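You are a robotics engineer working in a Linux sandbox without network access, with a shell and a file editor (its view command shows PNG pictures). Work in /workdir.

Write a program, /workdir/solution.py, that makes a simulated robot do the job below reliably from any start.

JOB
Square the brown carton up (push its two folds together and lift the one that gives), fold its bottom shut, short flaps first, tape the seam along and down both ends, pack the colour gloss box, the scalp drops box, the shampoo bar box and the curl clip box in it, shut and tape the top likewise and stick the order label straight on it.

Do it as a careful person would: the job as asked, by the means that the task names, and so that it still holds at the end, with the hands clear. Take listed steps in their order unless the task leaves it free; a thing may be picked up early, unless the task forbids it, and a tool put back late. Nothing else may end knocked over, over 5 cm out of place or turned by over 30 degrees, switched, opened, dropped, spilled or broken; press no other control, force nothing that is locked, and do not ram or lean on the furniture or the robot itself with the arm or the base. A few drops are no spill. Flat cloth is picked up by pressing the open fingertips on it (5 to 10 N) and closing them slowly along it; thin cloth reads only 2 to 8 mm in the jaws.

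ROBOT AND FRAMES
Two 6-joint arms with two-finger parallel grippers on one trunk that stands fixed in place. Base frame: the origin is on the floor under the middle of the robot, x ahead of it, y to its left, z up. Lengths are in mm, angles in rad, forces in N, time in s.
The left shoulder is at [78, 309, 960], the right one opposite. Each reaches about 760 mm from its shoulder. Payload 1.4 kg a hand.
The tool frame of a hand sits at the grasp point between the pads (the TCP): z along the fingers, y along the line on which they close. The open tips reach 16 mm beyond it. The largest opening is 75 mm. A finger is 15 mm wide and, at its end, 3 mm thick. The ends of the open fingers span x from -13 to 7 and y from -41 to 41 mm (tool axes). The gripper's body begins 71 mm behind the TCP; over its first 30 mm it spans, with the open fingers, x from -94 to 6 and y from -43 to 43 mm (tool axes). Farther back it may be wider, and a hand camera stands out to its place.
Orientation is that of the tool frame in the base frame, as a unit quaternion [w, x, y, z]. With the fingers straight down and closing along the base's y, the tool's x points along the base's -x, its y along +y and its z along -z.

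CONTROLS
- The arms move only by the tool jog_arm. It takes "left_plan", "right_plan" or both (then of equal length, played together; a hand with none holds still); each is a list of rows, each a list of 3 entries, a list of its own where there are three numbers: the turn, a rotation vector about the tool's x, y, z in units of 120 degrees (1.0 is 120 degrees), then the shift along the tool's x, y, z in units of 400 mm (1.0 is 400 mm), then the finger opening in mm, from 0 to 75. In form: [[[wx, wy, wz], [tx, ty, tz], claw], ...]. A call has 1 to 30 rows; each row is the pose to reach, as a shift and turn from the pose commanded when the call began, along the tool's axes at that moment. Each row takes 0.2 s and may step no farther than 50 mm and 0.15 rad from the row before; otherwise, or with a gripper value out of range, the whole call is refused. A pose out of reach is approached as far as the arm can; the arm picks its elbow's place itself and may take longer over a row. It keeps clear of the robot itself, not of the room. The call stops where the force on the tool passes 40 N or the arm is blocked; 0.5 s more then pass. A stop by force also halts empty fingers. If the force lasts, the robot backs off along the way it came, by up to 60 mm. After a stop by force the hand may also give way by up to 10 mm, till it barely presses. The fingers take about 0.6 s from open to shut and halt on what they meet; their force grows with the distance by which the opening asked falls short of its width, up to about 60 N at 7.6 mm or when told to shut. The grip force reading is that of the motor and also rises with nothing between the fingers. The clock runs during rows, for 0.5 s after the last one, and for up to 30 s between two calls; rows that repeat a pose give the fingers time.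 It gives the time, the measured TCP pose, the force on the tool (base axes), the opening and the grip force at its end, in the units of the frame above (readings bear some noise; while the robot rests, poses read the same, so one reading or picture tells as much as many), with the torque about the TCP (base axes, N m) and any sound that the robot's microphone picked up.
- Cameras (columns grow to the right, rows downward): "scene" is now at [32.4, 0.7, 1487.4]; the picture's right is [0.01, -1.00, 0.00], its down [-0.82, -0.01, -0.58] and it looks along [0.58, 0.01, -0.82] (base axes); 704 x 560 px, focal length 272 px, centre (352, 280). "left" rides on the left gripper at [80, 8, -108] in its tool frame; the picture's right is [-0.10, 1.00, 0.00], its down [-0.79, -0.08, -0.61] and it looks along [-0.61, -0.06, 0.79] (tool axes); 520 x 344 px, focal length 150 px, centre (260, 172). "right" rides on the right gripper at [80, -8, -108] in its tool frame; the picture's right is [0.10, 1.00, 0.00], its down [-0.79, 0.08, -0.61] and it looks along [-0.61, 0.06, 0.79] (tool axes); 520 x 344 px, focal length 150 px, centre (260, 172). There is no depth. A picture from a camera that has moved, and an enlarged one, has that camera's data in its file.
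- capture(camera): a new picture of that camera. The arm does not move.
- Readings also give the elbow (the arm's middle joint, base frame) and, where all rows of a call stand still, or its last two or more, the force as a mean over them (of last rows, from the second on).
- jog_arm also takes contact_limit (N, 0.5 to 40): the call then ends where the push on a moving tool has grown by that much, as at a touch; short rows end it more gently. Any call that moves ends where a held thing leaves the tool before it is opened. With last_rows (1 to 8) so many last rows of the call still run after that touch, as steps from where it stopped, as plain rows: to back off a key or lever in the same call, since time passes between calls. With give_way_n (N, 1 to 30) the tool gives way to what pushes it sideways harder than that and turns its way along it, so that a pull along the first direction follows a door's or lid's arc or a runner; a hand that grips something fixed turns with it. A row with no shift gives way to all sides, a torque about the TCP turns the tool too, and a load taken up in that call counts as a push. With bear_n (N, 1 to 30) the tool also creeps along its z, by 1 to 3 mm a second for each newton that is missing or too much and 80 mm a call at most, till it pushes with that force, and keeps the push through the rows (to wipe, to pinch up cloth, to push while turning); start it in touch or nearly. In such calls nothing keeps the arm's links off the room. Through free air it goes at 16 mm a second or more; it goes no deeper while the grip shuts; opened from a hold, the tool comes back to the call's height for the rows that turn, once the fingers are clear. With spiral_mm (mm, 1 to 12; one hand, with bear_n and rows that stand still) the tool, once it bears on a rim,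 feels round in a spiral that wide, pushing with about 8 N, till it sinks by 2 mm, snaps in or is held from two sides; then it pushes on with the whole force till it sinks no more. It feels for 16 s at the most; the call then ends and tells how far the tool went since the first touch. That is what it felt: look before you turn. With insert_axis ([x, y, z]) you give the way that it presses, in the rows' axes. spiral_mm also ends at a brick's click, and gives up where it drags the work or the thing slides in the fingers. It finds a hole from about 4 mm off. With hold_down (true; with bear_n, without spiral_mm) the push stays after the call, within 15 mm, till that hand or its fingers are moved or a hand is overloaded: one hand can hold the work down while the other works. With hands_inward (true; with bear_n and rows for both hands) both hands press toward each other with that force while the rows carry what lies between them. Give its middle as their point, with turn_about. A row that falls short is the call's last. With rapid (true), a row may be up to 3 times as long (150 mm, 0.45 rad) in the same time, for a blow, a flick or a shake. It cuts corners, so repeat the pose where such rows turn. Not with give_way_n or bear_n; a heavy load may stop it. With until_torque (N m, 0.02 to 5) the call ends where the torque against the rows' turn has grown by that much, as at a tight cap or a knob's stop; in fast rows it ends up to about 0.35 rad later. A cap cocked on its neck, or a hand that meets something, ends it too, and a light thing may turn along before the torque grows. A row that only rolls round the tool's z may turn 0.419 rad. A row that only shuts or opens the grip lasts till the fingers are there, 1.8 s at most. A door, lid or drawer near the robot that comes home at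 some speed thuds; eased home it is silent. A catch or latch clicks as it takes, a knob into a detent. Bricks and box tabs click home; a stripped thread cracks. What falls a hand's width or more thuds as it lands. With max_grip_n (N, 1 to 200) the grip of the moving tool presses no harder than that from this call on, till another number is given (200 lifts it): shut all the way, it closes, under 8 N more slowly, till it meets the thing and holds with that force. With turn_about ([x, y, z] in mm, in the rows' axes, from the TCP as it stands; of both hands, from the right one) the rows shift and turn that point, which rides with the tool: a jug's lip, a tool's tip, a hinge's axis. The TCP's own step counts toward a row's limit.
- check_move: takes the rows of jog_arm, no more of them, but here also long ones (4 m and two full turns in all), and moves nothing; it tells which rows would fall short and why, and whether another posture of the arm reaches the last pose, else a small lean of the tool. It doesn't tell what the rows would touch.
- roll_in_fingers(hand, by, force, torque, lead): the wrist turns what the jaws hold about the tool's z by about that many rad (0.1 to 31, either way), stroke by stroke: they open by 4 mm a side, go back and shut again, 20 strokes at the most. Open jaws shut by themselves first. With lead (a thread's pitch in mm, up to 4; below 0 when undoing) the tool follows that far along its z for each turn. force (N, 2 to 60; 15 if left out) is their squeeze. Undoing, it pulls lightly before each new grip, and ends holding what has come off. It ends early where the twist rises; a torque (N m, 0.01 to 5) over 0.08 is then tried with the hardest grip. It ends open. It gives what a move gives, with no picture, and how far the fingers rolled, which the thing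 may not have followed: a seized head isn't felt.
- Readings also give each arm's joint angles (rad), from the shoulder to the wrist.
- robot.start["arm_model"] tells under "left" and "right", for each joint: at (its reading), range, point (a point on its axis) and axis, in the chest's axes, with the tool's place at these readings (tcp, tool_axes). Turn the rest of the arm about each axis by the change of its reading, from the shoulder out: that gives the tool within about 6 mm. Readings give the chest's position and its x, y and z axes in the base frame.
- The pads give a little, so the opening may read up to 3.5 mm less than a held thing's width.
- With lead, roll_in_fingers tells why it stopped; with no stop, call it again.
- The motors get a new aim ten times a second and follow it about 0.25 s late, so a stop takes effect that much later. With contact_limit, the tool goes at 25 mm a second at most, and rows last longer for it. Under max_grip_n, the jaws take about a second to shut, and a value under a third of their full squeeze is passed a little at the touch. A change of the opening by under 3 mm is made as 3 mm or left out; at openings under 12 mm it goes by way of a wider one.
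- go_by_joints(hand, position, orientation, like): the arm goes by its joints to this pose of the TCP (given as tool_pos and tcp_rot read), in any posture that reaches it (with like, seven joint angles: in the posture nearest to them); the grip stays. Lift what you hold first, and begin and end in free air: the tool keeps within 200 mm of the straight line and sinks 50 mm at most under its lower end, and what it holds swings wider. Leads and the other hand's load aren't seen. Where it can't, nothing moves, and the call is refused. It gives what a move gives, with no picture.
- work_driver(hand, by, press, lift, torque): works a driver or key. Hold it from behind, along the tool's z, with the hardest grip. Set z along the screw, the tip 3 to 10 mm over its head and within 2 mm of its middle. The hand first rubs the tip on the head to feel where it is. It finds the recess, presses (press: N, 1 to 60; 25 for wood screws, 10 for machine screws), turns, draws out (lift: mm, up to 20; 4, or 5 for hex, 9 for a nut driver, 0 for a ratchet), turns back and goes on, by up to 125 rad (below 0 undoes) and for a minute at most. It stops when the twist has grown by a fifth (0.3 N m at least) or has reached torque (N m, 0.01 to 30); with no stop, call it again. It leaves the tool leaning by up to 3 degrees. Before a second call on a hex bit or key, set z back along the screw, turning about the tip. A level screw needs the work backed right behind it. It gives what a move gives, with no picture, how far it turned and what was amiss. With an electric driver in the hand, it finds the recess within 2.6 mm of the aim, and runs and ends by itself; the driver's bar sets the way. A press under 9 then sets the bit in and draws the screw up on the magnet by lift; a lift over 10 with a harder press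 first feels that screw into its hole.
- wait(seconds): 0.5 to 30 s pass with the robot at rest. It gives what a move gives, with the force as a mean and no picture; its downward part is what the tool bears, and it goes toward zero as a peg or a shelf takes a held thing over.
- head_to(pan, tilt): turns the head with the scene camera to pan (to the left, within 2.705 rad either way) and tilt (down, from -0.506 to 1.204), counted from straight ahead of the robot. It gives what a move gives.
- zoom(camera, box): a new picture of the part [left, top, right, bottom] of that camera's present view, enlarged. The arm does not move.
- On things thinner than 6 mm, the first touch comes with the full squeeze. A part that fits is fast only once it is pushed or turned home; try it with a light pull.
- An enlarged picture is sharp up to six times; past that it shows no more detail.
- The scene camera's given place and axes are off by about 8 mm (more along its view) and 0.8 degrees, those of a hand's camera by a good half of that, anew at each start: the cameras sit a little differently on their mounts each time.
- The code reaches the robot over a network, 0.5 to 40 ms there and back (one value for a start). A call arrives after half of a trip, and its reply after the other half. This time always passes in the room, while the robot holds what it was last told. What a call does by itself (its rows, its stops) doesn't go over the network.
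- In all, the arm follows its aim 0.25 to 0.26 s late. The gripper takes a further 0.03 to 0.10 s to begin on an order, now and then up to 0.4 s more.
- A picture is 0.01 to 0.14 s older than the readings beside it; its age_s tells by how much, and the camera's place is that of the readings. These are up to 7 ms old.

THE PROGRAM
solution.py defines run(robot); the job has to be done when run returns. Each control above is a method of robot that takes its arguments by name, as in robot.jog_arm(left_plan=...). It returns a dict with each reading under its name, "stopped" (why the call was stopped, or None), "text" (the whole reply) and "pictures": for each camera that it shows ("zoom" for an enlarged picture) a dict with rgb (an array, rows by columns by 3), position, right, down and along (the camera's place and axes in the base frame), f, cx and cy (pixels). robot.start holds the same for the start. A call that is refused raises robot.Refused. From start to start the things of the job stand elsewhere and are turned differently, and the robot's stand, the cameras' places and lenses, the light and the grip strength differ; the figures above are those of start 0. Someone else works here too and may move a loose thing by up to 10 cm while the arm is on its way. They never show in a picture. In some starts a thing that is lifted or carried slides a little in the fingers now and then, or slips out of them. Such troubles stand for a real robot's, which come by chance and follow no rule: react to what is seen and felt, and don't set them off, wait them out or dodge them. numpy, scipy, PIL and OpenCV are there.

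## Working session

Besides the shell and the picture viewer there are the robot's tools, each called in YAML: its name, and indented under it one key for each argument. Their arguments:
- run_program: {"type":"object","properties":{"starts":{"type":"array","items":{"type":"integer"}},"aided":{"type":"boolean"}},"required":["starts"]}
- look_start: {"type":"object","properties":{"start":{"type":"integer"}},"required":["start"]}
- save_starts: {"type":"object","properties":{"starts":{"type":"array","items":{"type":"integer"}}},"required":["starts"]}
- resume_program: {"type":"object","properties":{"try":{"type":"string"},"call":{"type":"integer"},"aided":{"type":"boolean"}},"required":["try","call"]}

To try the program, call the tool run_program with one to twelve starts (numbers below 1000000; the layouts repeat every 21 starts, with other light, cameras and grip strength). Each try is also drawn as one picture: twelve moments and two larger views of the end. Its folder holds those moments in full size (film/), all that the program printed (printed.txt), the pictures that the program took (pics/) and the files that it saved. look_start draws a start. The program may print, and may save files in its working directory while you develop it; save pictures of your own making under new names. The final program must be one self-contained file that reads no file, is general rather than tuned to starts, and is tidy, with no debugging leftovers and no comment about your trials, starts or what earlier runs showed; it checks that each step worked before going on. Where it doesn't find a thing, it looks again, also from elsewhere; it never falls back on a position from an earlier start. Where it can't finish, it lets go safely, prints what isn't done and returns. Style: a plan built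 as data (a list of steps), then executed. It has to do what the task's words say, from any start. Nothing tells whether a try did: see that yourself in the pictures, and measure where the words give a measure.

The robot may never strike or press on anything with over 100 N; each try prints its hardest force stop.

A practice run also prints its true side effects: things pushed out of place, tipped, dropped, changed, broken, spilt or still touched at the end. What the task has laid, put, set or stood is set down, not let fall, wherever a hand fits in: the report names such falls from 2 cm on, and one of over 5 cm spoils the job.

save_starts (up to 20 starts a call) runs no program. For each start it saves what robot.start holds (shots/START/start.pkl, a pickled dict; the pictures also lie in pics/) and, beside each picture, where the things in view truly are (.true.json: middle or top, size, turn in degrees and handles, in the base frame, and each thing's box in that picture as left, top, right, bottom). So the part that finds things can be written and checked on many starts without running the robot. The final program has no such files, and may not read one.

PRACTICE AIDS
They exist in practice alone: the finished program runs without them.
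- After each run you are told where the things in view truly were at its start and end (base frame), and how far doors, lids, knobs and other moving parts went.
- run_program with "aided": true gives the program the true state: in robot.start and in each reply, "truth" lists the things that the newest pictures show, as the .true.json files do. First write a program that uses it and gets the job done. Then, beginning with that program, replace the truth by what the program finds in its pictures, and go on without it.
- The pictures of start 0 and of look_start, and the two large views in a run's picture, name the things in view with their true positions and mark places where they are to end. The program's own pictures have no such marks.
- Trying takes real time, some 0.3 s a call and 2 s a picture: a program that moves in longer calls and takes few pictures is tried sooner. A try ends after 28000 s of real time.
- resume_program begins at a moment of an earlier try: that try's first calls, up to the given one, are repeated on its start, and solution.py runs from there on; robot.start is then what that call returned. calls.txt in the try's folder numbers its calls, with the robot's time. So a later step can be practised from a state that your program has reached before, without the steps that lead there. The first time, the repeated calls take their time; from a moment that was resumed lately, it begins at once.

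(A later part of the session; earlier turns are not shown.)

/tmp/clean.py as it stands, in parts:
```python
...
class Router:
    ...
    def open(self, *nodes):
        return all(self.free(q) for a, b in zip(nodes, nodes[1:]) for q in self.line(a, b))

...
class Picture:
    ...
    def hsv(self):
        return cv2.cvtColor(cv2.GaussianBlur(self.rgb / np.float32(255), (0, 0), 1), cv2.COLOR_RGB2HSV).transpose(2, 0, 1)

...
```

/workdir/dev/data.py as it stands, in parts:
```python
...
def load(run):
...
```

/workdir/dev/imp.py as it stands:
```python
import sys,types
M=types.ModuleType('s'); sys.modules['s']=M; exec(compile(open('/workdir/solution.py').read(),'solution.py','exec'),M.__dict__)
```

View /workdir/v/a.png

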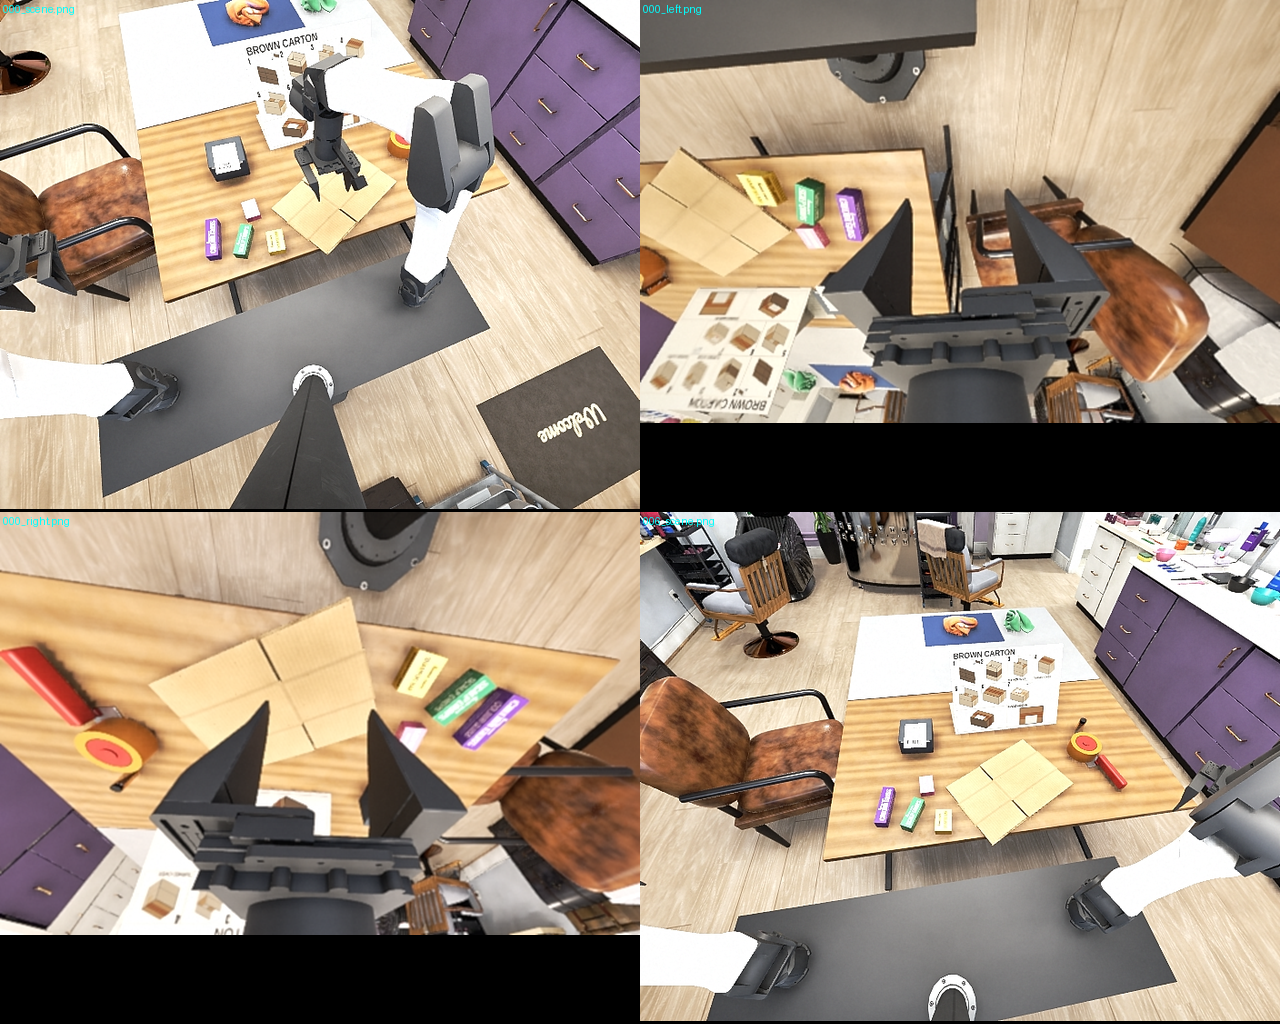

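save_starts:
  starts: [20,21,22,23,24,25,26,27,28,29,30,31,32,33,34,35,36,37,38,39]

```text
shots/20: start.pkl, pics/000_scene.true.json, pics/000_right.true.json, pics/000_left.true.json
shots/21: start.pkl, pics/000_scene.true.json, pics/000_right.true.json, pics/000_left.true.json
shots/22: start.pkl, pics/000_scene.true.json, pics/000_right.true.json, pics/000_left.true.json
shots/23: start.pkl, pics/000_scene.true.json, pics/000_right.true.json, pics/000_left.true.json
shots/24: start.pkl, pics/000_scene.true.json, pics/000_right.true.json, pics/000_left.true.json
shots/25: start.pkl, pics/000_scene.true.json, pics/000_right.true.json, pics/000_left.true.json
shots/26: start.pkl, pics/000_scene.true.json, pics/000_right.true.json, pics/000_left.true.json
shots/27: start.pkl, pics/000_scene.true.json, pics/000_right.true.json, pics/000_left.true.json
shots/28: start.pkl, pics/000_scene.true.json, pics/000_right.true.json, pics/000_left.true.json
shots/29: start.pkl, pics/000_scene.true.json, pics/000_right.true.json, pics/000_left.true.json
shots/30: start.pkl, pics/000_scene.true.json, pics/000_right.true.json, pics/000_left.true.json
shots/31: start.pkl, pics/000_scene.true.json, pics/000_right.true.json, pics/000_left.true.json
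shots/32: start.pkl, pics/000_scene.true.json, pics/000_right.true.json, pics/000_left.true.json
shots/33: start.pkl, pics/000_scene.true.json, pics/000_right.true.json, pics/000_left.true.json
shots/34: start.pkl, pics/000_scene.true.json, pics/000_right.true.json, pics/000_left.true.json
shots/35: start.pkl, pics/000_scene.true.json, pics/000_right.true.json, pics/000_left.true.json
shots/36: start.pkl, pics/000_scene.true.json, pics/000_right.true.json, pics/000_left.true.json
shots/37: start.pkl, pics/000_scene.true.json, pics/000_right.true.json, pics/000_left.true.json
shots/38: start.pkl, pics/000_scene.true.json, pics/000_right.true.json, pics/000_left.true.json
shots/39: start.pkl, pics/000_scene.true.json, pics/000_right.true.json, pics/000_left.true.json
```

save_starts:
  starts: [40,41,42,43,44,45,46,47,48,49,50,51,52,53,54,55,56,57,58,59]

```text
shots/40: start.pkl, pics/000_scene.true.json, pics/000_right.true.json, pics/000_left.true.json
shots/41: start.pkl, pics/000_scene.true.json, pics/000_right.true.json, pics/000_left.true.json
shots/42: start.pkl, pics/000_scene.true.json, pics/000_right.true.json, pics/000_left.true.json
shots/43: start.pkl, pics/000_scene.true.json, pics/000_right.true.json, pics/000_left.true.json
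shots/44: start.pkl, pics/000_scene.true.json, pics/000_right.true.json, pics/000_left.true.json
shots/45: start.pkl, pics/000_scene.true.json, pics/000_right.true.json, pics/000_left.true.json
shots/46: start.pkl, pics/000_scene.true.json, pics/000_right.true.json, pics/000_left.true.json
shots/47: start.pkl, pics/000_scene.true.json, pics/000_right.true.json, pics/000_left.true.json
shots/48: start.pkl, pics/000_scene.true.json, pics/000_right.true.json, pics/000_left.true.json
shots/49: start.pkl, pics/000_scene.true.json, pics/000_right.true.json, pics/000_left.true.json
shots/50: start.pkl, pics/000_scene.true.json, pics/000_right.true.json, pics/000_left.true.json
shots/51: start.pkl, pics/000_scene.true.json, pics/000_right.true.json, pics/000_left.true.json
shots/52: start.pkl, pics/000_scene.true.json, pics/000_right.true.json, pics/000_left.true.json
shots/53: start.pkl, pics/000_scene.true.json, pics/000_right.true.json, pics/000_left.true.json
shots/54: start.pkl, pics/000_scene.true.json, pics/000_right.true.json, pics/000_left.true.json
shots/55: start.pkl, pics/000_scene.true.json, pics/000_right.true.json, pics/000_left.true.json
shots/56: start.pkl, pics/000_scene.true.json, pics/000_right.true.json, pics/000_left.true.json
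shots/57: start.pkl, pics/000_scene.true.json, pics/000_right.true.json, pics/000_left.true.json
shots/58: start.pkl, pics/000_scene.true.json, pics/000_right.true.json, pics/000_left.true.json
shots/59: start.pkl, pics/000_scene.true.json, pics/000_right.true.json, pics/000_left.true.json
```

```bash
cd /workdir; cat > dev/colours.py <<'E'
import pickle, json, sys, numpy as np, cv2
rows=[]
def proj(p,X):
    d=np.asarray(X,float)-p['position']; z=d@np.array(p['along'])
    return np.stack([p['cx']+p['f']*(d@np.array(p['right']))/z, p['cy']+p['f']*(d@np.array(p['down']))/z],-1)
for k in range(int(sys.argv[1])):
    s=pickle.load(open(f'/workdir/shots/{k}/start.pkl','rb')); p=s['pictures']['scene']; T=json.load(open(f'/workdir/shots/{k}/pics/000_scene.true.json'))['things']
    rgb=np.asarray(p['rgb'],np.uint8); hsv=cv2.cvtColor(cv2.GaussianBlur(rgb/np.float32(255),(0,0),0.6),cv2.COLOR_RGB2HSV)
    out=[f"{k:2d} clip={(rgb.min(2)>245).mean():.2f} mean={rgb.mean():.0f}"]
    for n in ('curl','shampoo','scalp'):
        t=[t for t in T if t['name'].startswith(n) and 'box' in t]
        if not t: out.append(n[:2]+' -'+' '*10); continue
        l,tp,r,b=t[0]['box']; w,h=r-l,b-tp; patch=hsv[tp+h//4:b-h//4,l+w//4:r-w//4].reshape(-1,3)
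        if not len(patch): continue
        out.append(f"{n[:2]} {np.median(patch[:,0]):3.0f} {np.median(patch[:,1]):.2f} {np.median(patch[:,2]):.2f}")
    rows.append((rgb.mean(),' | '.join(out)))
for _,r in sorted(rows)[:6]+sorted(rows)[-22:]: print(r)
E
python3 dev/colours.py 60
```

```text
51 clip=0.00 mean=86 | cu 336 0.29 0.86 | sh  50 0.61 0.87 | sc 136 0.24 0.73
49 clip=0.01 mean=94 | cu 332 0.28 0.94 | sh  51 0.64 0.91 | sc 134 0.23 0.69
40 clip=0.01 mean=94 | cu 326 0.28 0.85 | sh  52 0.57 0.86 | sc 151 0.26 0.62
17 clip=0.01 mean=95 | cu 325 0.29 0.90 | sh  46 0.54 0.87 | sc 145 0.34 0.55
43 clip=0.05 mean=95 | cu 332 0.44 0.73 | sh  50 0.63 0.86 | sc 150 0.28 0.55
 7 clip=0.00 mean=97 | cu 326 0.29 0.89 | sh  51 0.62 0.90 | sc 148 0.31 0.58
11 clip=0.02 mean=117 | cu 327 0.19 0.97 | sh  55 0.48 0.93 | sc 147 0.18 0.85
37 clip=0.00 mean=118 | cu 332 0.17 0.96 | sh  52 0.46 0.93 | sc 125 0.19 0.76
18 clip=0.03 mean=118 | cu 309 0.13 0.94 | sh  58 0.52 0.90 | sc 147 0.30 0.66
23 clip=0.00 mean=118 | cu 336 0.27 0.97 | sh  48 0.42 0.95 | sc 131 0.22 0.69
 0 clip=0.04 mean=120 | cu 322 0.18 0.96 | sh  57 0.48 0.92 | sc 143 0.30 0.73
15 clip=0.05 mean=121 | cu 329 0.19 0.97 | sh  58 0.50 0.95 | sc 136 0.29 0.72
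48 clip=0.02 mean=121 | cu 330 0.20 0.97 | sh  58 0.56 0.95 | sc 137 0.20 0.82
19 clip=0.03 mean=121 | cu 314 0.16 0.95 | sh  58 0.44 0.91 | sc 159 0.21 0.87
21 clip=0.04 mean=124 | cu 317 0.17 0.97 | sh  58 0.46 0.93 | sc 149 0.28 0.74
31 clip=0.00 mean=124 | cu 333 0.16 0.99 | sh  51 0.45 0.96 | sc 130 0.19 0.83
14 clip=0.02 mean=125 | cu 328 0.23 0.96 | sh  56 0.51 0.95 | sc 144 0.28 0.70
54 clip=0.05 mean=125 | cu 323 0.21 0.98 | sh  56 0.39 0.98 | sc 145 0.18 0.84
29 clip=0.06 mean=127 | cu 317 0.21 0.98 | sh  57 0.58 0.93 | sc 152 0.17 0.91
32 clip=0.05 mean=127 | cu 307 0.10 0.98 | sh  57 0.36 0.95 | sc 159 0.18 0.88
53 clip=0.05 mean=127 | cu 322 0.17 0.98 | sh  56 0.45 0.93 | sc 146 0.19 0.84
27 clip=0.04 mean=129 | cu 310 0.13 0.98 | sh  57 0.40 0.95 | sc 154 0.18 0.87
55 clip=0.04 mean=129 | cu 326 0.15 0.98 | sh  57 0.56 0.97 | sc 117 0.18 0.86
44 clip=0.03 mean=133 | cu 327 0.18 0.32 | sh  54 0.49 0.95 | sc 141 0.25 0.75
41 clip=0.02 mean=134 | cu 289 0.06 0.98 | sh  59 0.24 0.97 | sc 157 0.23 0.89
 3 clip=0.07 mean=135 | cu 301 0.07 0.99 | sh  59 0.45 0.97 | sc 154 0.25 0.84
28 clip=0.07 mean=140 | cu 303 0.11 0.97 | sh  44 0.49 0.66 | sc 156 0.17 0.85
58 clip=0.12 mean=163 | cu 200 0.00 1.00 | sh  58 0.14 0.99 | sc 157 0.15 0.97
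```

```bash
cd /workdir; ls dev | tr '\n' ' '; cat dev/data.py; cat dev/x21.py; cat dev/mk.sh; sed -n 150,230p dev/harness.py; ls runs | sed 's/_start.*//' | uniq -c | tail -12 | tr '\n' ' '
```

```text
all.sh cal.py cal12.pkl cal2.py cal3.py cal4.py cal5.py cal6.py cal7.py cases.py clean.py colours.py core.py cset.py data.py design.py e1.py e10.py e11.py e12.py e13.py e13b.py e14.py e2.py e3.py e4.py e5.py e6.py e7.py e8.py e9.py fake.py fit.py guard.py harness.py ik.py imp.py kin.py last.sh lay.py layouts.py lg.sh lib0.py longs.py mk.sh mont.py pics.py reach.py reach2.py replay.py resurvey.py sub.py sum.sh tr.py vis.py x0.py x1.py x10.py x11.py x12.py x13.py x14.py x15.py x16.py x17.py x18.py x19.py x2.py x20.py x21.py x22.py x23.py x24.py x25.py x26.py x3.py x4.py x5.py x6.py x7.py x8.py x9.py xlabel.py xlay.py xp.py xprobe.py exec(open('/workdir/dev/imp.py').read())
from s import *
import json,glob,time,pickle,os,sys
from PIL import Image
def rundir(run): return f"/workdir/runs/{run}" if os.path.isdir(f"/workdir/runs/{run}") else glob.glob(f"/workdir/runs/{run}*")[0]
def load(run):
    d=rundir(run)
    rows=[json.loads(l) for l in open(d+'/truth.jsonl')]
    fs=sorted(glob.glob(d+'/pics/*.png'),key=lambda f:int(os.path.basename(f).split('_')[0])); fs=[f for f in fs if not os.path.basename(f).startswith('000')]
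    out=[]; k=len(fs)-1
    for r in rows[::-1]:
        want='zoom' if r['call']=='zoom' else r['args']['camera']
        while not fs[k].endswith(want+'.png'): k-=1
        f=fs[k]; k-=1
        j=json.load(open(f[:-4]+'.json')); j['rgb']=np.array(Image.open(f).convert('RGB'))
        out.append(dict(name=os.path.basename(f)[:-4],cam=r['args']['camera'],shot=j,read=r['read'],truth=r['truth'],n=r['n'],call=r['call']))
    return out[::-1]
class Still:
    def __init__(s,start): s.start=start
def start_of(run):
    d=rundir(run); P={}
    for c in ('scene','left','right'):
        j=json.load(open(f'{d}/pics/000_{c}.json')); j['rgb']=np.array(Image.open(f'{d}/pics/000_{c}.png').convert('RGB')); P[c]=j
    return P
def restore(run,step='cal'):
    import base64
    n,s=open(rundir(run)+f'/state_{step}.txt').read().split()
    return thaw(pickle.loads(base64.b64decode(s))[2])
def placed(job,d):
    job.body.take(scalars(d['read'])); p=job.eyes.placed(Picture.given(d['cam'],d['shot'])); return replace(p,hidden=p.covered(job.body.spheres()))
def draw(im,pic,solids,col=(255,0,0),k=1):
    for s in solids:
        c=s.corners()
        if pic.depth(c).min()<20: continue
        u=(pic.pixels(c)+.5)*k-.5
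        for bit in (1,2,4):
            for i in range(8):
                if not i&bit: cv2.line(im,tuple((u[i]*16).astype(int).tolist()),tuple((u[i|bit]*16).astype(int).tolist()),col,1,cv2.LINE_AA,4)
    return im
def sheet(ims,cols,name='a',w=None):
    w=w or 1500//cols; ims=[cv2.resize(i,(w,int(w*i.shape[0]/i.shape[1])),interpolation=cv2.INTER_AREA) for i in ims]; h=max(i.shape[0] for i in ims)
    W=np.zeros((h*((len(ims)+cols-1)//cols),w*cols,3),np.uint8)
    for k,i in enumerate(ims): W[k//cols*h:k//cols*h+i.shape[0],k%cols*w:(k%cols+1)*w]=i
    Image.fromarray(W).save(f'/workdir/v/{name}.png')
def scalars(r): return {k:(v[0] if len(v)==1 else v) for k,v in r.items()}
RUNS=['060_start0','061_start1','060_start2']+[f'061_start{k}' for k in range(3,14)]+['060_start20']

def traced(pic,solids,k=2,box=None,col=(0,255,255)):
    im=cv2.resize(pic.rgb,None,fx=k,fy=k,interpolation=cv2.INTER_CUBIC); t=Tracing(pic,solids,[],None,3)
    for a,r in zip(t.at,t.run): cv2.line(im,tuple((((a-r/4+.5)*k-.5)*16).astype(int).tolist()),tuple((((a+r/4+.5)*k-.5)*16).astype(int).tolist()),col,1,cv2.LINE_AA,4)
    if box and len(t.at):
        c=(t.at.min(0)+t.at.max(0))/2*k; h=np.ptp(t.at,axis=0).max()*k*.6+6
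        im=cv2.getRectSubPix(im,(int(2*h),int(2*h)),tuple(c.tolist()))
    return im
STEPS=[('survey',survey),('room',make_room),('square',square_up),('stand',stand_up),('short',fold_short,BOTTOM),('long',fold_long,BOTTOM),
 ('tape1',tape,BOTTOM),('tape2',tape,BOTTOM),('upright',turn_upright)]+[(n.split()[0],pack,n) for n in BOXES]+[('tshort',fold_short,TOP),('tlong',fold_long,TOP),('tape3',tape,TOP),('tape4',tape,TOP),('lay',lay_label),('press',press_label),('gunback',return_gun)]
RETRY=True
#!/bin/bash
# mk.sh experiment.py [run step] : solution.py = src/* + harness + experiment (+ the state after that step of that run)
cd /workdir
cat src/[1-8]*.py dev/harness.py $1 > solution.py
if [ -n "$2" ]; then d=$(ls -d runs/$2*); read n s < $d/state_$3.txt; echo "STATE='$s'" >> solution.py; echo "resume $(basename $d) call $n: $(grep "^$n " $d/calls.txt)"; fi
python3 -m py_compile solution.py; date
        return f(job, *a, **k)
    globals()[name] = g


for _name in ('measure', 'find', 'seen_from', 'reseat'): recorded(_name)


def run(robot):
    g = globals()
    first = 0
    log('cwd', __import__('os').getcwd(), sorted(robot.start)[:30])
    if g.get('STATE'):
        first, n, job = pickle.loads(base64.b64decode(STATE))
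        job = thaw(job); job.body.robot = Proxy(robot, n)
    else:
        job = Job(Proxy(robot))
    names = [s[0] for s in STEPS]
    if isinstance(first, str): first = names.index(first) + 1
    for name, step, *args in STEPS[first:]:
        t0 = time.process_time()
        try:
            if not g.get('RETRY'): step(job, *args)
            elif not attempt(job, Step(name, step, tuple(args))): print('failed in', name); return
        except Exception:
            log(traceback.format_exc()[-700:]); print('failed in', name); return
        log(f"== {name} done #{job.body.robot.n} t={job.body.last['t']} cpu={time.process_time() - t0:.1f}")
        job.body.last = {k: v for k, v in job.body.last.items() if k not in ('pictures', 'truth', 'arm_model')}
        with open(f'state_{name}.txt', 'w') as f:
            f.write(f"{job.body.robot.n} " + base64.b64encode(pickle.dumps((name, job.body.robot.n, freeze(job)))).decode())


def freeze(o):
    if isinstance(o, Proxy): return None
    if isinstance(o, Eyes): return ('__obj__', 'Eyes', freeze(dict(mounts=o.mounts, whole={k: replace(p, rgb=p.rgb.shape, hidden=None) for k, p in o.whole.items()})))
    if isinstance(o, np.ndarray): return ('__array__', o.tolist(), o.shape, str(o.dtype))
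    if isinstance(o, dict): return {k: freeze(v) for k, v in o.items()}
    if isinstance(o, list): return [freeze(v) for v in o]
    if isinstance(o, tuple): return tuple(freeze(v) for v in o)
    if isinstance(o, np.generic): return o.item()
    if isinstance(o, type({}.keys())): return list(o)
    if type(o).__name__ in globals() and hasattr(o, '__dict__'): return ('__obj__', type(o).__name__, freeze(vars(o)))
    return o


def thaw(o):
    if isinstance(o, tuple) and o and isinstance(o[0], str) and o[0] == '__array__': return np.array(o[1], o[3]).reshape(o[2])
    if isinstance(o, tuple) and o and isinstance(o[0], str) and o[0] == '__obj__':
        x = object.__new__(globals()[o[1]]); x.__dict__.update(thaw(o[2]))
        if isinstance(x, Picture): x.rgb = np.zeros(x.rgb, np.uint8)
        if isinstance(x, Job) and hasattr(x, 'eyes'): x.eyes.body = x.body
        if isinstance(x, Body): x.left, x.right = x.arms['left'], x.arms['right']
        return x
    if isinstance(o, dict): return {k: thaw(v) for k, v in o.items()}
    if isinstance(o, list): return [thaw(v) for v in o]
    if isinstance(o, tuple): return tuple(thaw(v) for v in o)
    return o



     12 089      12 090       1 091       1 092       1 093       1 094       1 095      12 096      12 097       1 098       1 099      12 100 
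```

```bash
cd /workdir && ls && wc -l src/*.py && cat dev/x21.py && cat dev/mk.sh
```

```text
__pycache__
dev
old
pics
runs
shots
solution.py
src
start0
v
   195 src/10_geometry.py
   487 src/20_arms.py
    99 src/30_things.py
   208 src/40_eyes.py
   253 src/45_fit.py
   240 src/60_job.py
    71 src/62_survey.py
   268 src/64_carry.py
   328 src/70_carton.py
   237 src/72_flaps.py
   119 src/74_tape.py
    32 src/76_pack.py
   151 src/78_label.py
    79 src/80_plan.py
  2767 total
STEPS=[('survey',survey),('room',make_room),('square',square_up),('stand',stand_up),('short',fold_short,BOTTOM),('long',fold_long,BOTTOM),
 ('tape1',tape,BOTTOM),('tape2',tape,BOTTOM),('upright',turn_upright)]+[(n.split()[0],pack,n) for n in BOXES]+[('tshort',fold_short,TOP),('tlong',fold_long,TOP),('tape3',tape,TOP),('tape4',tape,TOP),('lay',lay_label),('press',press_label),('gunback',return_gun)]
RETRY=True
#!/bin/bash
# mk.sh experiment.py [run step] : solution.py = src/* + harness + experiment (+ the state after that step of that run)
cd /workdir
cat src/[1-8]*.py dev/harness.py $1 > solution.py
if [ -n "$2" ]; then d=$(ls -d runs/$2*); read n s < $d/state_$3.txt; echo "STATE='$s'" >> solution.py; echo "resume $(basename $d) call $n: $(grep "^$n " $d/calls.txt)"; fi
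python3 -m py_compile solution.py; date
```

```bash
cd /workdir && cat src/72_flaps.py
```

```text
# ---------------------------------------------------------------- folding flaps

FACING = dict(zip(WALLS, WALLS[2:] + WALLS[:2]))
SPRINGS_BACK_TO = 0.6


@dataclass
class Touch:
    """Fingertips on the outer face of a flap at some angle, so far from its crease and from its middle; a radius under 0 is on the wall.

    They push so hard, dipping by so much from square to the face, and brace so hard along the crease; a push under 0 is a gap of so many mm.
    A firm touch presses the flap on the goods and is not to move it. A padded one is made with one pad of the open jaws,
    which does not slip as the fingers' sides do. A hooked one reaches over the flap and draws it by its edge.
    A diving one leans the hand outward until it has to go down into the carton.
    """
    key: tuple
    angle: float
    push: float
    radius: float
    aside: float = 0.0
    firm: bool = False
    dip: float = 0.0
    brace: float = 0.0
    manner: str = "plain"

    def on(self, carton, R, **changes):
        touch, (hinge, on, inward) = replace(self, **changes), carton.hinge(*self.key)
        crease, central = carton.wall(self.key[0]).axes[:, 0], unit(level(carton.centre - hinge))
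        square, way = (cos(angle) * across - sin(angle) * on for angle, across in ((touch.angle, inward), (touch.angle + self.dip, central)))
        point = carton.on_flap(*self.key, touch.angle, self.radius) + self.aside * crease
        force = (touch.push * way + self.brace * crease) * (touch.push > 0)
        if self.manner == "diving":
            R = rot(np.cross(inward, on), np.interp(touch.angle, (100, 132), (16, 0))) @ R
        tip = touching(point, square, R, touch.push).tip
        if self.manner == "padded":
            grip = 38 + 1.6 * max(-touch.push, 0)
            return tip_at(tip + (grip / 2 + 3) * np.sign(R[:, 1] @ inward) * R[:, 1], R, grip, force)
        return tip_at(tip, R, 0.0, force)

    def stances(self, carton):
        """The tool axes with which it may be made."""
        inward, scale = carton.hinge(*self.key)[2], 1 if self.key[0] in SHORT else (1.25, 1.75)
        pointing = [np.tan(np.radians(lean)) * inward + np.tan(np.radians(tilt)) * np.cross(inward, EZ) - EZ
                    for lean, tilt in np.multiply(grid((8, 33, 4), (-24, 25, 6)), scale)]
        return {"plain": downward(60),
                "hooked": [R for R in downward(60) if R[:, 2] @ inward < -0.2],
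                "padded": [frame(z, y=side * inward) for z in pointing for side in (1, -1)],
                "diving": [frame(z, x=side * (inward - EZ / 5)) for z in pointing for side in (1, -1)]}[self.manner]


def bending(carton, key, angles, aside=0.0, manner=None):
    """The touches that bend a flap on from where it rests through these angles, or till it lies on the goods.

    A long flap is pushed somewhat downward from the start, or the carton would tip over; the near one by a pad, the far one by its edge.
    """
    rest, limit, dip = carton.flaps[key], free_swing(carton, key), 24 * (key[0] in LONG)
    manner = manner or ("padded" if carton.hinge(*key)[2][0] > 0 else "hooked")
    return [Touch(key, max(angle, rest), 4 * np.clip((angle - rest) / 14, 0, 1), 52 + 4 * (manner == "padded"), aside, dip=np.clip(34 - angle, 0, dip), manner=manner)
            if angle <= limit else Touch(key, limit, 10, 52, firm=True, manner=manner) for angle in angles]


def propping(touches):
    """The touches on the facing wall that take up the level push of these."""
    return [Touch((FACING[touch.key[0]], touch.key[1]), 0, max(touch.push * cos(touch.angle), 0.5), -12) for touch in touches]


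def holding(carton, short, long, angles, nearer, force):
    """Both hands' touches where one first presses a short flap down on the goods, out of the way of the long flap that the other then bends.

    That one pushes so much nearer to it than the middle, or the carton would turn about the pressing finger.
    """
    pressed, turned_down = carton.wall(short[0]).axes, carton.wall(long[0]).axes
    touches = bending(carton, long, angles, -nearer * np.sign(pressed[:, 1] @ turned_down[:, 0]))
    swing, side = free_swing(carton, short), np.sign(turned_down[:, 1] @ pressed[:, 0])
    presses = [Touch(short, angle, push, 45, 30 * side, True, min(98 - angle, 0))
               for angle, push in zip(np.linspace(SPRINGS_BACK_TO * swing - 6, swing + 6, 6), (0, 1, 3, 4, 8, force))]
    braces = [replace(presses[-1], brace=-1.2 * side * touch.push * cos(touch.angle)) for touch in touches]
    return [replace(touches[0], push=-7)] * len(presses) + touches, presses + braces


def stages(first, last):
    return [*np.arange(first, last, 9), last, last]


def free_swing(carton, key):
    """How far a flap can be bent before it meets the goods, up to as far as it needs."""
    goods = [carton.shell.bears(box) for box in carton.goods.values()]
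    return next((angle - 2 for angle in range(92, 149, 2) if goods and clearance([carton.folded(key[:1], key[1], angle).flap(*key)], goods) < 0), 148)


def bent(carton, touches, k, share=1.0):
    """The carton with the flaps as both hands' touches have them at this stage."""
    angles = {course[k].key: course[k].angle for course in touches.values() if course[k].radius > 0}
    return replace(carton, flaps={**carton.flaps, **{key: max(share * angle, carton.flaps[key]) for key, angle in angles.items()}})


def plan_folding(job, touches):
    """The tool axes with which the hands go through these touches; and the ease."""
    carton, last = job.carton, len(touches["left"]) - 1
    among = {k: job.solids("carton") + bent(carton, touches, k).solids() for k in (0, last // 3, last // 2, 2 * last // 3, last - 2)}

    def station(touch, axes, k):
        return touch.on(carton, axes, push=max(touch.push, 0) * (1 if touch.firm else 2) if k else -22), among[k]

    return job.aim(lambda h, axes: [station(touches[h][k], axes, k) for k in among], {h: course[0].stances(carton) for h, course in touches.items()})


def work_through(job, touches, R):
    """Lead the hands from stage to stage, and give the last one reached.

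    What a crease takes is not known, and a finger that went on without its flap would slide down it: so at each stage they push harder till it follows.
    Pads that have taken hold draw the carton square, so that the short flaps pass between the long walls.
    """
    body, effort, lag = job.body, 1.0, 0.0
    for k in range(1, len(touches["left"])):
        stage = {h: course[k] for h, course in touches.items()}
        working = [h for h, touch in stage.items() if touch.push > 0 and not touch.firm]
        for _ in range(10):
            ways = {h: touch.on(job.carton, R[h], push=touch.push * (effort if h in working else 1)) for h, touch in stage.items()}
            try:
                body.move(**ways, step=5, hold=1)
            except Crowded:
                effort *= 0.8
                break
            lag = sum((ways[h].p - body.arms[h].p) @ ways[h].force for h in working) / max([norm(ways[h].force) for h in working], default=1)
            log(f'  trace {k} f={effort:.1f} lag={lag:.0f}', *[f"{h[0]} a={stage[h].angle:.0f} e={(body.arms[h].p - ways[h].p).round()}" for h in SIDE])
            effort = float(np.clip(effort + lag / 25, 0.5, 3.5))
            if lag < 6:
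                break
        if lag > 12 or max(arm.miss()[0] for arm in body.arms.values()) > 36:
            break
        if all(touch.manner == "padded" and touch.push > 2 for touch in stage.values()):
            job.carton = job.carton.squarer(5)
    return k


def fold(job, pairs):
    """Go through the easiest of these pairs of touches, each with its cost, whose pushes balance, and hold on till the creases have set;
    whether they got to the end."""
    body = job.body
    choices = [(cost, dict(zip(SIDE, order))) for cost, pair in pairs for order in (pair, pair[::-1])]
    choices = [(cost, touches) for cost, touches in choices if np.subtract(*(touches[h][0].on(job.carton, DOWN).p[1] for h in SIDE)) > -90]
    touches = feasible(best_of(choices, lambda touches: [plan_folding(job, touches)[1]]), "fold the flaps")
    R = plan_folding(job, touches)[0]
    log('fold', {h: (course[-1].key, course[-1].aside) for h, course in touches.items()})

    def at(k, push, share=1.0):
        return {h: course[k].on(job.carton, R[h], angle=share * course[k].angle, push=push) for h, course in touches.items()}

    job.travel(exact=1, **at(0, -22))
    planned = job.carton
    if norm(glimpse(job, shear=1).centre - planned.centre) > 15 or abs(wrap(job.carton.yaw - planned.yaw)) > 6:
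        raise Failed("the carton has moved")
    body.move(**at(0, -7), exact=2, tag='near')
    last = work_through(job, touches, R)
    body.wait(5)
    job.carton = bent(job.carton, touches, last, SPRINGS_BACK_TO)
    for push, share in ((0, 0.83), (0, 0.66), (0, 0.5), (-16, 0.45)):
        body.move(**at(last, push, share), step=10)
    return last > len(touches["left"]) - 3


def flap_angles(job, names, end, *guesses):
    """Measure these flaps, which may also stand at any of these angles; the head cannot tell a short flap's angle finely."""
    job.park()
    carton = job.carton
    shapes = [replace(carton, flaps={**carton.flaps, **{(name, end): angle for name, angle in zip(names, angles) if angle is not None}})
              for angles in product((None, *guesses), repeat=len(names))]
    carton = measure(job, *shapes[1:], flaps=[(name, end) for name in LONG], shear=2)
    return [carton.flaps[name, end] for name in names]


def fold_short(job, end):
    """A flap springs back by two fifths, so the short ones are bent well past shut: else the long ones would catch on their corners.

    The open tube would fold up between two fingers that slip, so its flaps are begun with the pads.
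    """
    if end == BOTTOM:
        stand_up(job)
    else:
        bring(job, job.work_spot, nearest_yaw(measure(job), WORK_YAW), 30)
    for manner, last in (("padded", 72), ("diving", 148))[end == TOP:]:
        rest = min(job.carton.flaps[name, end] for name in SHORT)
        if rest < last / 2 or manner == "diving":
            through = fold(job, [(0, [bending(job.carton, (name, end), stages(rest, last), manner=manner) for name in SHORT])])
            if min(flap_angles(job, SHORT, end, 0)) < 35 or not through:
                raise Failed("the short flaps do not stay down")


def fold_long(job, end):
    """One after the other, while the other hand props the facing wall, or holds down a short flap till a long one keeps it down.

    The carton is turned each time so that the two arms have room beside each other.
    """
    risen = [name for name in SHORT if free_swing(job.carton, (name, end)) < 135]
    for tries, force in enumerate((20, 25, 25, 25, 25)):
        courses = {(name, end): stages(angle, 87) for name, angle in zip(LONG, flap_angles(job, LONG, end, 10)) if angle < 42}
        if not courses:
            return
        if tries == len(courses) == 2:
            fold_short(job, end)
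        held, far = risen and len(courses) == 2, any(job.carton.hinge(*key)[2] @ heading(15) < 0 for key in courses)
        bring(job, job.work_spot, nearest_yaw(job.carton, 90 if held else 100 if far else 135), 36)
        if held:
            fold(job, [((50 - nearer) / 80, holding(job.carton, (risen[0], end), *course, nearer, force)) for course in courses.items() for nearer in (50, 35, 20)])
        else:
            fold(job, [(0, (touches, propping(touches))) for touches in (bending(job.carton, *course) for course in courses.items())])
        job.carton = job.carton.folded(risen, end, 86)
    raise Failed("the long flaps do not fold")


def on_seam(carton, along, above=0.0, aside=0.0):
    """A point on the upper end of the standing carton, so far from its middle toward the robot's left and away from it."""
    d = seam_way(carton)
    return carton.centre + along * d + aside * np.cross(d, EZ) + ((HEIGHT + BOARD) / 2 + above) * EZ


def hold_shut(job, end, beside, force=14):
    """Press the long flaps down with the left hand's fingers astride the seam, and keep them so, clear of the right hand at this waypoint."""
    body, carton = job.body, job.carton
    shut = carton.folded(WALLS, end, 90)
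    among = job.solids("carton") + shut.solids()

    def at(R, above, grip, share=0.0):
        return tip_at(on_seam(carton, 76, above), R, grip, -share * force * EZ)

    R = feasible(job.aim(lambda h, axes: [(at(axes, above, 44), among) if h == "left" else (beside, TRUNK) for above in (0, 30, 60)],
                         {"left": astride(np.cross(seam_way(carton), EZ)), "right": [beside.R]}), "hold the flaps")["left"]
    job.travel(exact=1, left=at(R, 64, 70))
    body.move(left=[at(R, 36, 70), at(R, 22, 58, 0.5), at(R, 10, 46, 0.8), at(R, 1, 40, 1)], step=6, hold=2, tag='shut')
    job.carton = shut
    untaped = not any((name, end) in job.taped for name in SHORT)
    flaps = glimpse(job, *(shut.folded([name], end, 50) for name in LONG if untaped), shear=1).flaps
    if body.left.tip[2] - on_seam(carton, 76)[2] > 12 or min(flaps[name, end] for name in LONG) < 90:
        raise Failed("the long flaps do not shut")
```

```bash
cd /workdir && cat src/10_geometry.py src/30_things.py
```

```text
"""Makes up a flat carton, packs four boxes in it, tapes it shut and labels it.

Lengths are in mm, forces in N, and angles in degrees except those of the joints.
"""
from contextlib import suppress
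from dataclasses import dataclass, field, replace
from functools import cached_property, lru_cache
from itertools import combinations, product

import cv2
import numpy as np
from scipy import ndimage, sparse
from scipy.spatial.transform import Rotation

# ---------------------------------------------------------------- geometry

EX, EY, EZ = np.eye(3)
ZERO = np.zeros(3)


class Failed(Exception):
    """A step did not come out as it should."""


class Crowded(Failed):
    """An arm has no room for its move."""


def vec(*values):
    return np.array(values, float)


def grid(*ranges):
    return [vec(*values) for values in product(*(np.arange(*limits) for limits in ranges))]


def norm(v):
    return float(np.linalg.norm(v))


def unit(v):
    return np.asarray(v, float) / norm(v)


def sin(degrees):
    return np.sin(np.radians(degrees))


def cos(degrees):
    return np.cos(np.radians(degrees))


def heading(degrees):
    return vec(cos(degrees), sin(degrees), 0)


def azimuth(v):
    return float(np.degrees(np.arctan2(v[1], v[0])))


def wrap(degrees, period=360):
    return (degrees + period / 2) % period - period / 2


def level(v):
    return vec(v[0], v[1], 0)


def rot(axis, degrees):
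    return Rotation.from_rotvec(unit(axis) * np.radians(degrees)).as_matrix()


def rotvec(R):
    return Rotation.from_matrix(R).as_rotvec()


def turned(v):
    return Rotation.from_rotvec(v).as_matrix()


def frame(z, x=None, y=None):
    """Axes with the given z, and x or y as near to the given one as can be."""
    z = unit(z)
    if x is None:
        x = np.cross(y, z)
    x = unit(x - z * (z @ x))
    return np.column_stack([x, np.cross(z, x), z])


@dataclass
class Solid:
    """A box in space: its middle, its axes as columns, and its size along them."""
    centre: np.ndarray
    axes: np.ndarray
    size: np.ndarray

    def at(self, x, y, z):
        return self.centre + self.axes @ vec(x, y, z)

    @property
    def yaw(self):
        return azimuth(self.axes[:, 0])

    def bears(self, part):
        """A solid given in this one's axes, as it is in space."""
        return replace(part, centre=self.at(*part.centre), axes=self.axes @ part.axes)

    def local(self, other):
        """A solid as it is in this one's axes."""
        return replace(other, centre=(other.centre - self.centre) @ self.axes, axes=self.axes.T @ other.axes)

    def moved(self, shift, twist=0.0):
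        return replace(self, centre=self.centre + shift, axes=rot(EZ, twist) @ self.axes)

    def corners(self):
        return self.centre + np.array(list(product((-0.5, 0.5), repeat=3))) * self.size @ self.axes.T

    def edges(self, eye=None):
        """The two ends of each edge, in its own axes."""
        corners = np.array(list(product((-0.5, 0.5), repeat=3))) * self.size
        return np.array([(corners[i], corners[i | bit]) for bit in (4, 2, 1) for i in range(8) if not i & bit])

    def slabs(self):
        """The normals of its pairs of faces, and their distances from the middle."""
        return self.axes.T, self.size / 2

    def outline(self):
        """Points along the edges, as spheres of no size."""
        points = np.concatenate([np.linspace(a, b, int(norm(b - a) / 20) + 2) for a, b in Solid.edges(self)])
        return np.column_stack([self.centre + points @ self.axes.T, np.zeros(len(points))])

    def hides(self, eye, points):
        normals, halves = self.slabs()
        start, run = normals @ (eye - self.centre), (points - eye) @ normals.T + 1e-9
        crossings = np.sort([(side * np.maximum(halves - 0.3, 0) - start) / run for side in (-1, 1)], axis=0)
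        return crossings[0].max(1).clip(0) < crossings[1].min(1).clip(None, 1)


class Drum(Solid):
    """A cylinder along its z."""

    def edges(self, eye=EX):
        """Its rims, and its two flanks as they show from the eye."""
        local, (radius, _, half) = (eye - self.centre) @ self.axes, self.size / 2
        spread = np.degrees(np.arccos(min(radius / max(norm(local[:2]), 1), 1)))
        flanks = [[radius * heading(azimuth(local) + side * spread) + z * EZ for z in (-half, half)] for side in (-1, 1)]
        return np.array(flanks + [[radius * heading(a + b) + z * EZ for b in (-6, 6)] for a in range(0, 360, 12) for z in (-half, half)])

    def slabs(self):
        normals = np.array([EZ] + [heading(a) for a in range(0, 180, 20)])
        return normals @ self.axes.T, np.r_[self.size[2], np.full(9, 0.98 * self.size[0])] / 2


def place_of(thing):
    return vec(*thing.centre[:2], thing.yaw)


def standing(x, y, floor, yaw, size):
    return Solid(vec(x, y, floor + size[2] / 2), rot(EZ, yaw), vec(*size))


def gaps(spheres, solids):
    """Distance of each sphere (x, y, z, radius) from the nearest of the solids."""
    centres, axes, sizes = (np.array([getattr(s, k) for s in solids]) for k in ("centre", "axes", "size"))
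    d = np.abs((spheres[None, :, :3] - centres[:, None]) @ axes) - sizes[:, None] / 2
    return (np.linalg.norm(np.maximum(d, 0), axis=2) + np.minimum(d.max(2), 0)).min(0) - spheres[:, 3]


def clearance(solids, others):
    return float(gaps(np.vstack([solid.outline() for solid in solids]), others).min())


BARELY = 0.05


def best_of(options, checks, enough=np.inf):
    """The best of some (cost, option) pairs, and its ease: the least that its checks give, 1 at most.

    An option is worth its ease less its cost, and much less if it can barely be done.
    The checks are drawn one by one, and no more of them once the option cannot win; the first option that is easy enough ends the search.
    """
    best, easy, worth = None, -np.inf, -np.inf
    for cost, option in sorted(options, key=lambda pair: pair[0]):
        if 1 - cost <= worth or easy >= enough:
            break
        ease = 1.0
        for value in checks(option):
            ease = min(ease, value - (value < BARELY))
            if ease - cost <= worth:
                break
        else:
            best, easy, worth = option, ease, ease - cost
    return best, easy


# ---------------------------------------------------------------- the things of the job

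TABLE = 740.0
LENGTH, WIDTH, HEIGHT, BOARD, FLAP = 220.0, 150.0, 96.0, 3.5, 76.0
WALLS = ("front", "right", "back", "left")
LONG, SHORT = WALLS[::2], WALLS[1::2]
BOTTOM, TOP = -1, 1
BOXES = {"colour gloss box": (36, 125, 36), "scalp drops box": (36, 100, 36), "shampoo bar box": (50, 70, 30), "curl clip box": (45, 65, 25)}
LABEL = "order label"
TRUNK = [standing(0, 0, 0, 0, (100, 100, 1550)), standing(10, 0, 822, 0, (324, 884, 49))]


@dataclass
class Carton:
    """Its axes run along the front wall from right to left, from front to back, and from bottom to top.

    The angle between its walls is 2 when it is flat; a flap's angle is 0 in line with its wall and 90 when shut.
    """
    centre: np.ndarray
    axes: np.ndarray
    angle: float = 90.0
    flaps: dict = field(default_factory=lambda: dict.fromkeys(product(WALLS, (BOTTOM, TOP)), 0.0))
    goods: dict = field(default_factory=dict)

    @property
    def shell(self):
        return Solid(self.centre, self.axes, vec(LENGTH, WIDTH, HEIGHT))

    @property
    def along(self):
        return self.axes[:, 0]

    @property
    def yaw(self):
        return azimuth(self.along)

    def creases(self):
        """The middles of the four creases between the walls, from the front wall's left end round."""
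        long, short = LENGTH * self.along, WIDTH * (sin(self.angle) * self.axes[:, 1] - cos(self.angle) * self.along)
        return [self.centre + (i * long + j * short) / 2 for i, j in ((1, -1), (-1, -1), (-1, 1), (1, 1))]

    def wall(self, name):
        """A wall, with its x along it, its y inward and its z toward the top."""
        k = WALLS.index(name)
        a, b = (self.creases() * 2)[k:k + 2]
        axes = frame(self.axes[:, 2], x=a - b)
        return Solid((a + b) / 2 - axes[:, 1] * BOARD / 2, axes, vec(norm(a - b), BOARD, HEIGHT - (0, 8)[k % 2]))

    def hinge(self, name, end):
        """The middle of a flap's crease, the way its wall runs on from there, and the way inward."""
        wall = self.wall(name)
        return wall.at(0, 0, end * wall.size[2] / 2), end * wall.axes[:, 2], wall.axes[:, 1]

    def on_flap(self, name, end, angle, radius, off=0.0):
        """A point so far from a flap's crease and so far off its outer face, with the flap at this angle."""
        point, on, inward = self.hinge(name, end)
        return point + radius * (cos(angle) * on + sin(angle) * inward) + (BOARD / 2 + off) * (sin(angle) * on - cos(angle) * inward)

    def flap(self, name, end):
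        wall, point = self.wall(name), self.hinge(name, end)[0]
        middle = self.on_flap(name, end, self.flaps[name, end], FLAP / 2, -BOARD / 2)
        return Solid(middle, frame(middle - point, x=wall.axes[:, 0]), vec(wall.size[0] - 4, BOARD, FLAP))

    def solids(self):
        return [self.wall(name) for name in WALLS] + [self.flap(*key) for key in self.flaps]

    def holds(self, thing):
        return self.axes[2, 2] > 0.9 and bool((np.abs(self.shell.local(thing).centre[:2]) < self.shell.size[:2] / 2).all())

    def floor(self):
        return min(solid.corners()[:, 2].min() for solid in self.solids())

    def put(self, xy, axes=None, **changes):
        """The same carton at rest on the table somewhere else."""
        there = replace(self, centre=vec(xy[0], xy[1], 0), axes=self.axes if axes is None else axes, **changes)
        return replace(there, centre=there.centre + (TABLE - there.floor()) * EZ)

    def placed(self, x, y, yaw, **changes):
        return self.put((x, y), rot(EZ, yaw - self.yaw) @ self.axes, **changes)

    def folded(self, names, end, angle):
        return replace(self, flaps={**self.flaps, **{(name, end): angle for name in names}})

    def sheared(self, angle):
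        """At another angle, with the front wall where it is."""
        there = replace(self, angle=angle)
        return replace(there, centre=self.centre + self.creases()[0] - there.creases()[0])

    def squarer(self, most):
        """Standing, nearer to square by up to so much, with its end walls moved sideways."""
        gain = np.clip(90 - self.angle, -most, most)
        return self.placed(*self.centre[:2], self.yaw + gain * np.sign(self.axes[2, 2]), angle=self.angle + gain)


# The tape gun, in its own axes: from the handle to the roller, toward the blade's side, and up as it lies.
GUN, GUN_WEIGHT, GUN_MASS_CENTRE = "tape gun", 4.5, vec(18, -2, -2)
HANDLE, ROLL, ROLLER = vec(-50, -17.5, -4), vec(36, 10, -2), vec(141.5, -49.5, -2)
GUN_SPHERES = np.array([(u, -17.5, -2, 18) for u in range(-140, -30, 22)] + [(*(ROLL + 30 * heading(a)), 33) for a in range(0, 360, 60)]
                       + [(141.5, -49.5, n, 13) for n in (-16, 0, 16)] + [(100, -30, -18, 18), (122, -35, -14, 17), (122, -32, 12, 15)])
```

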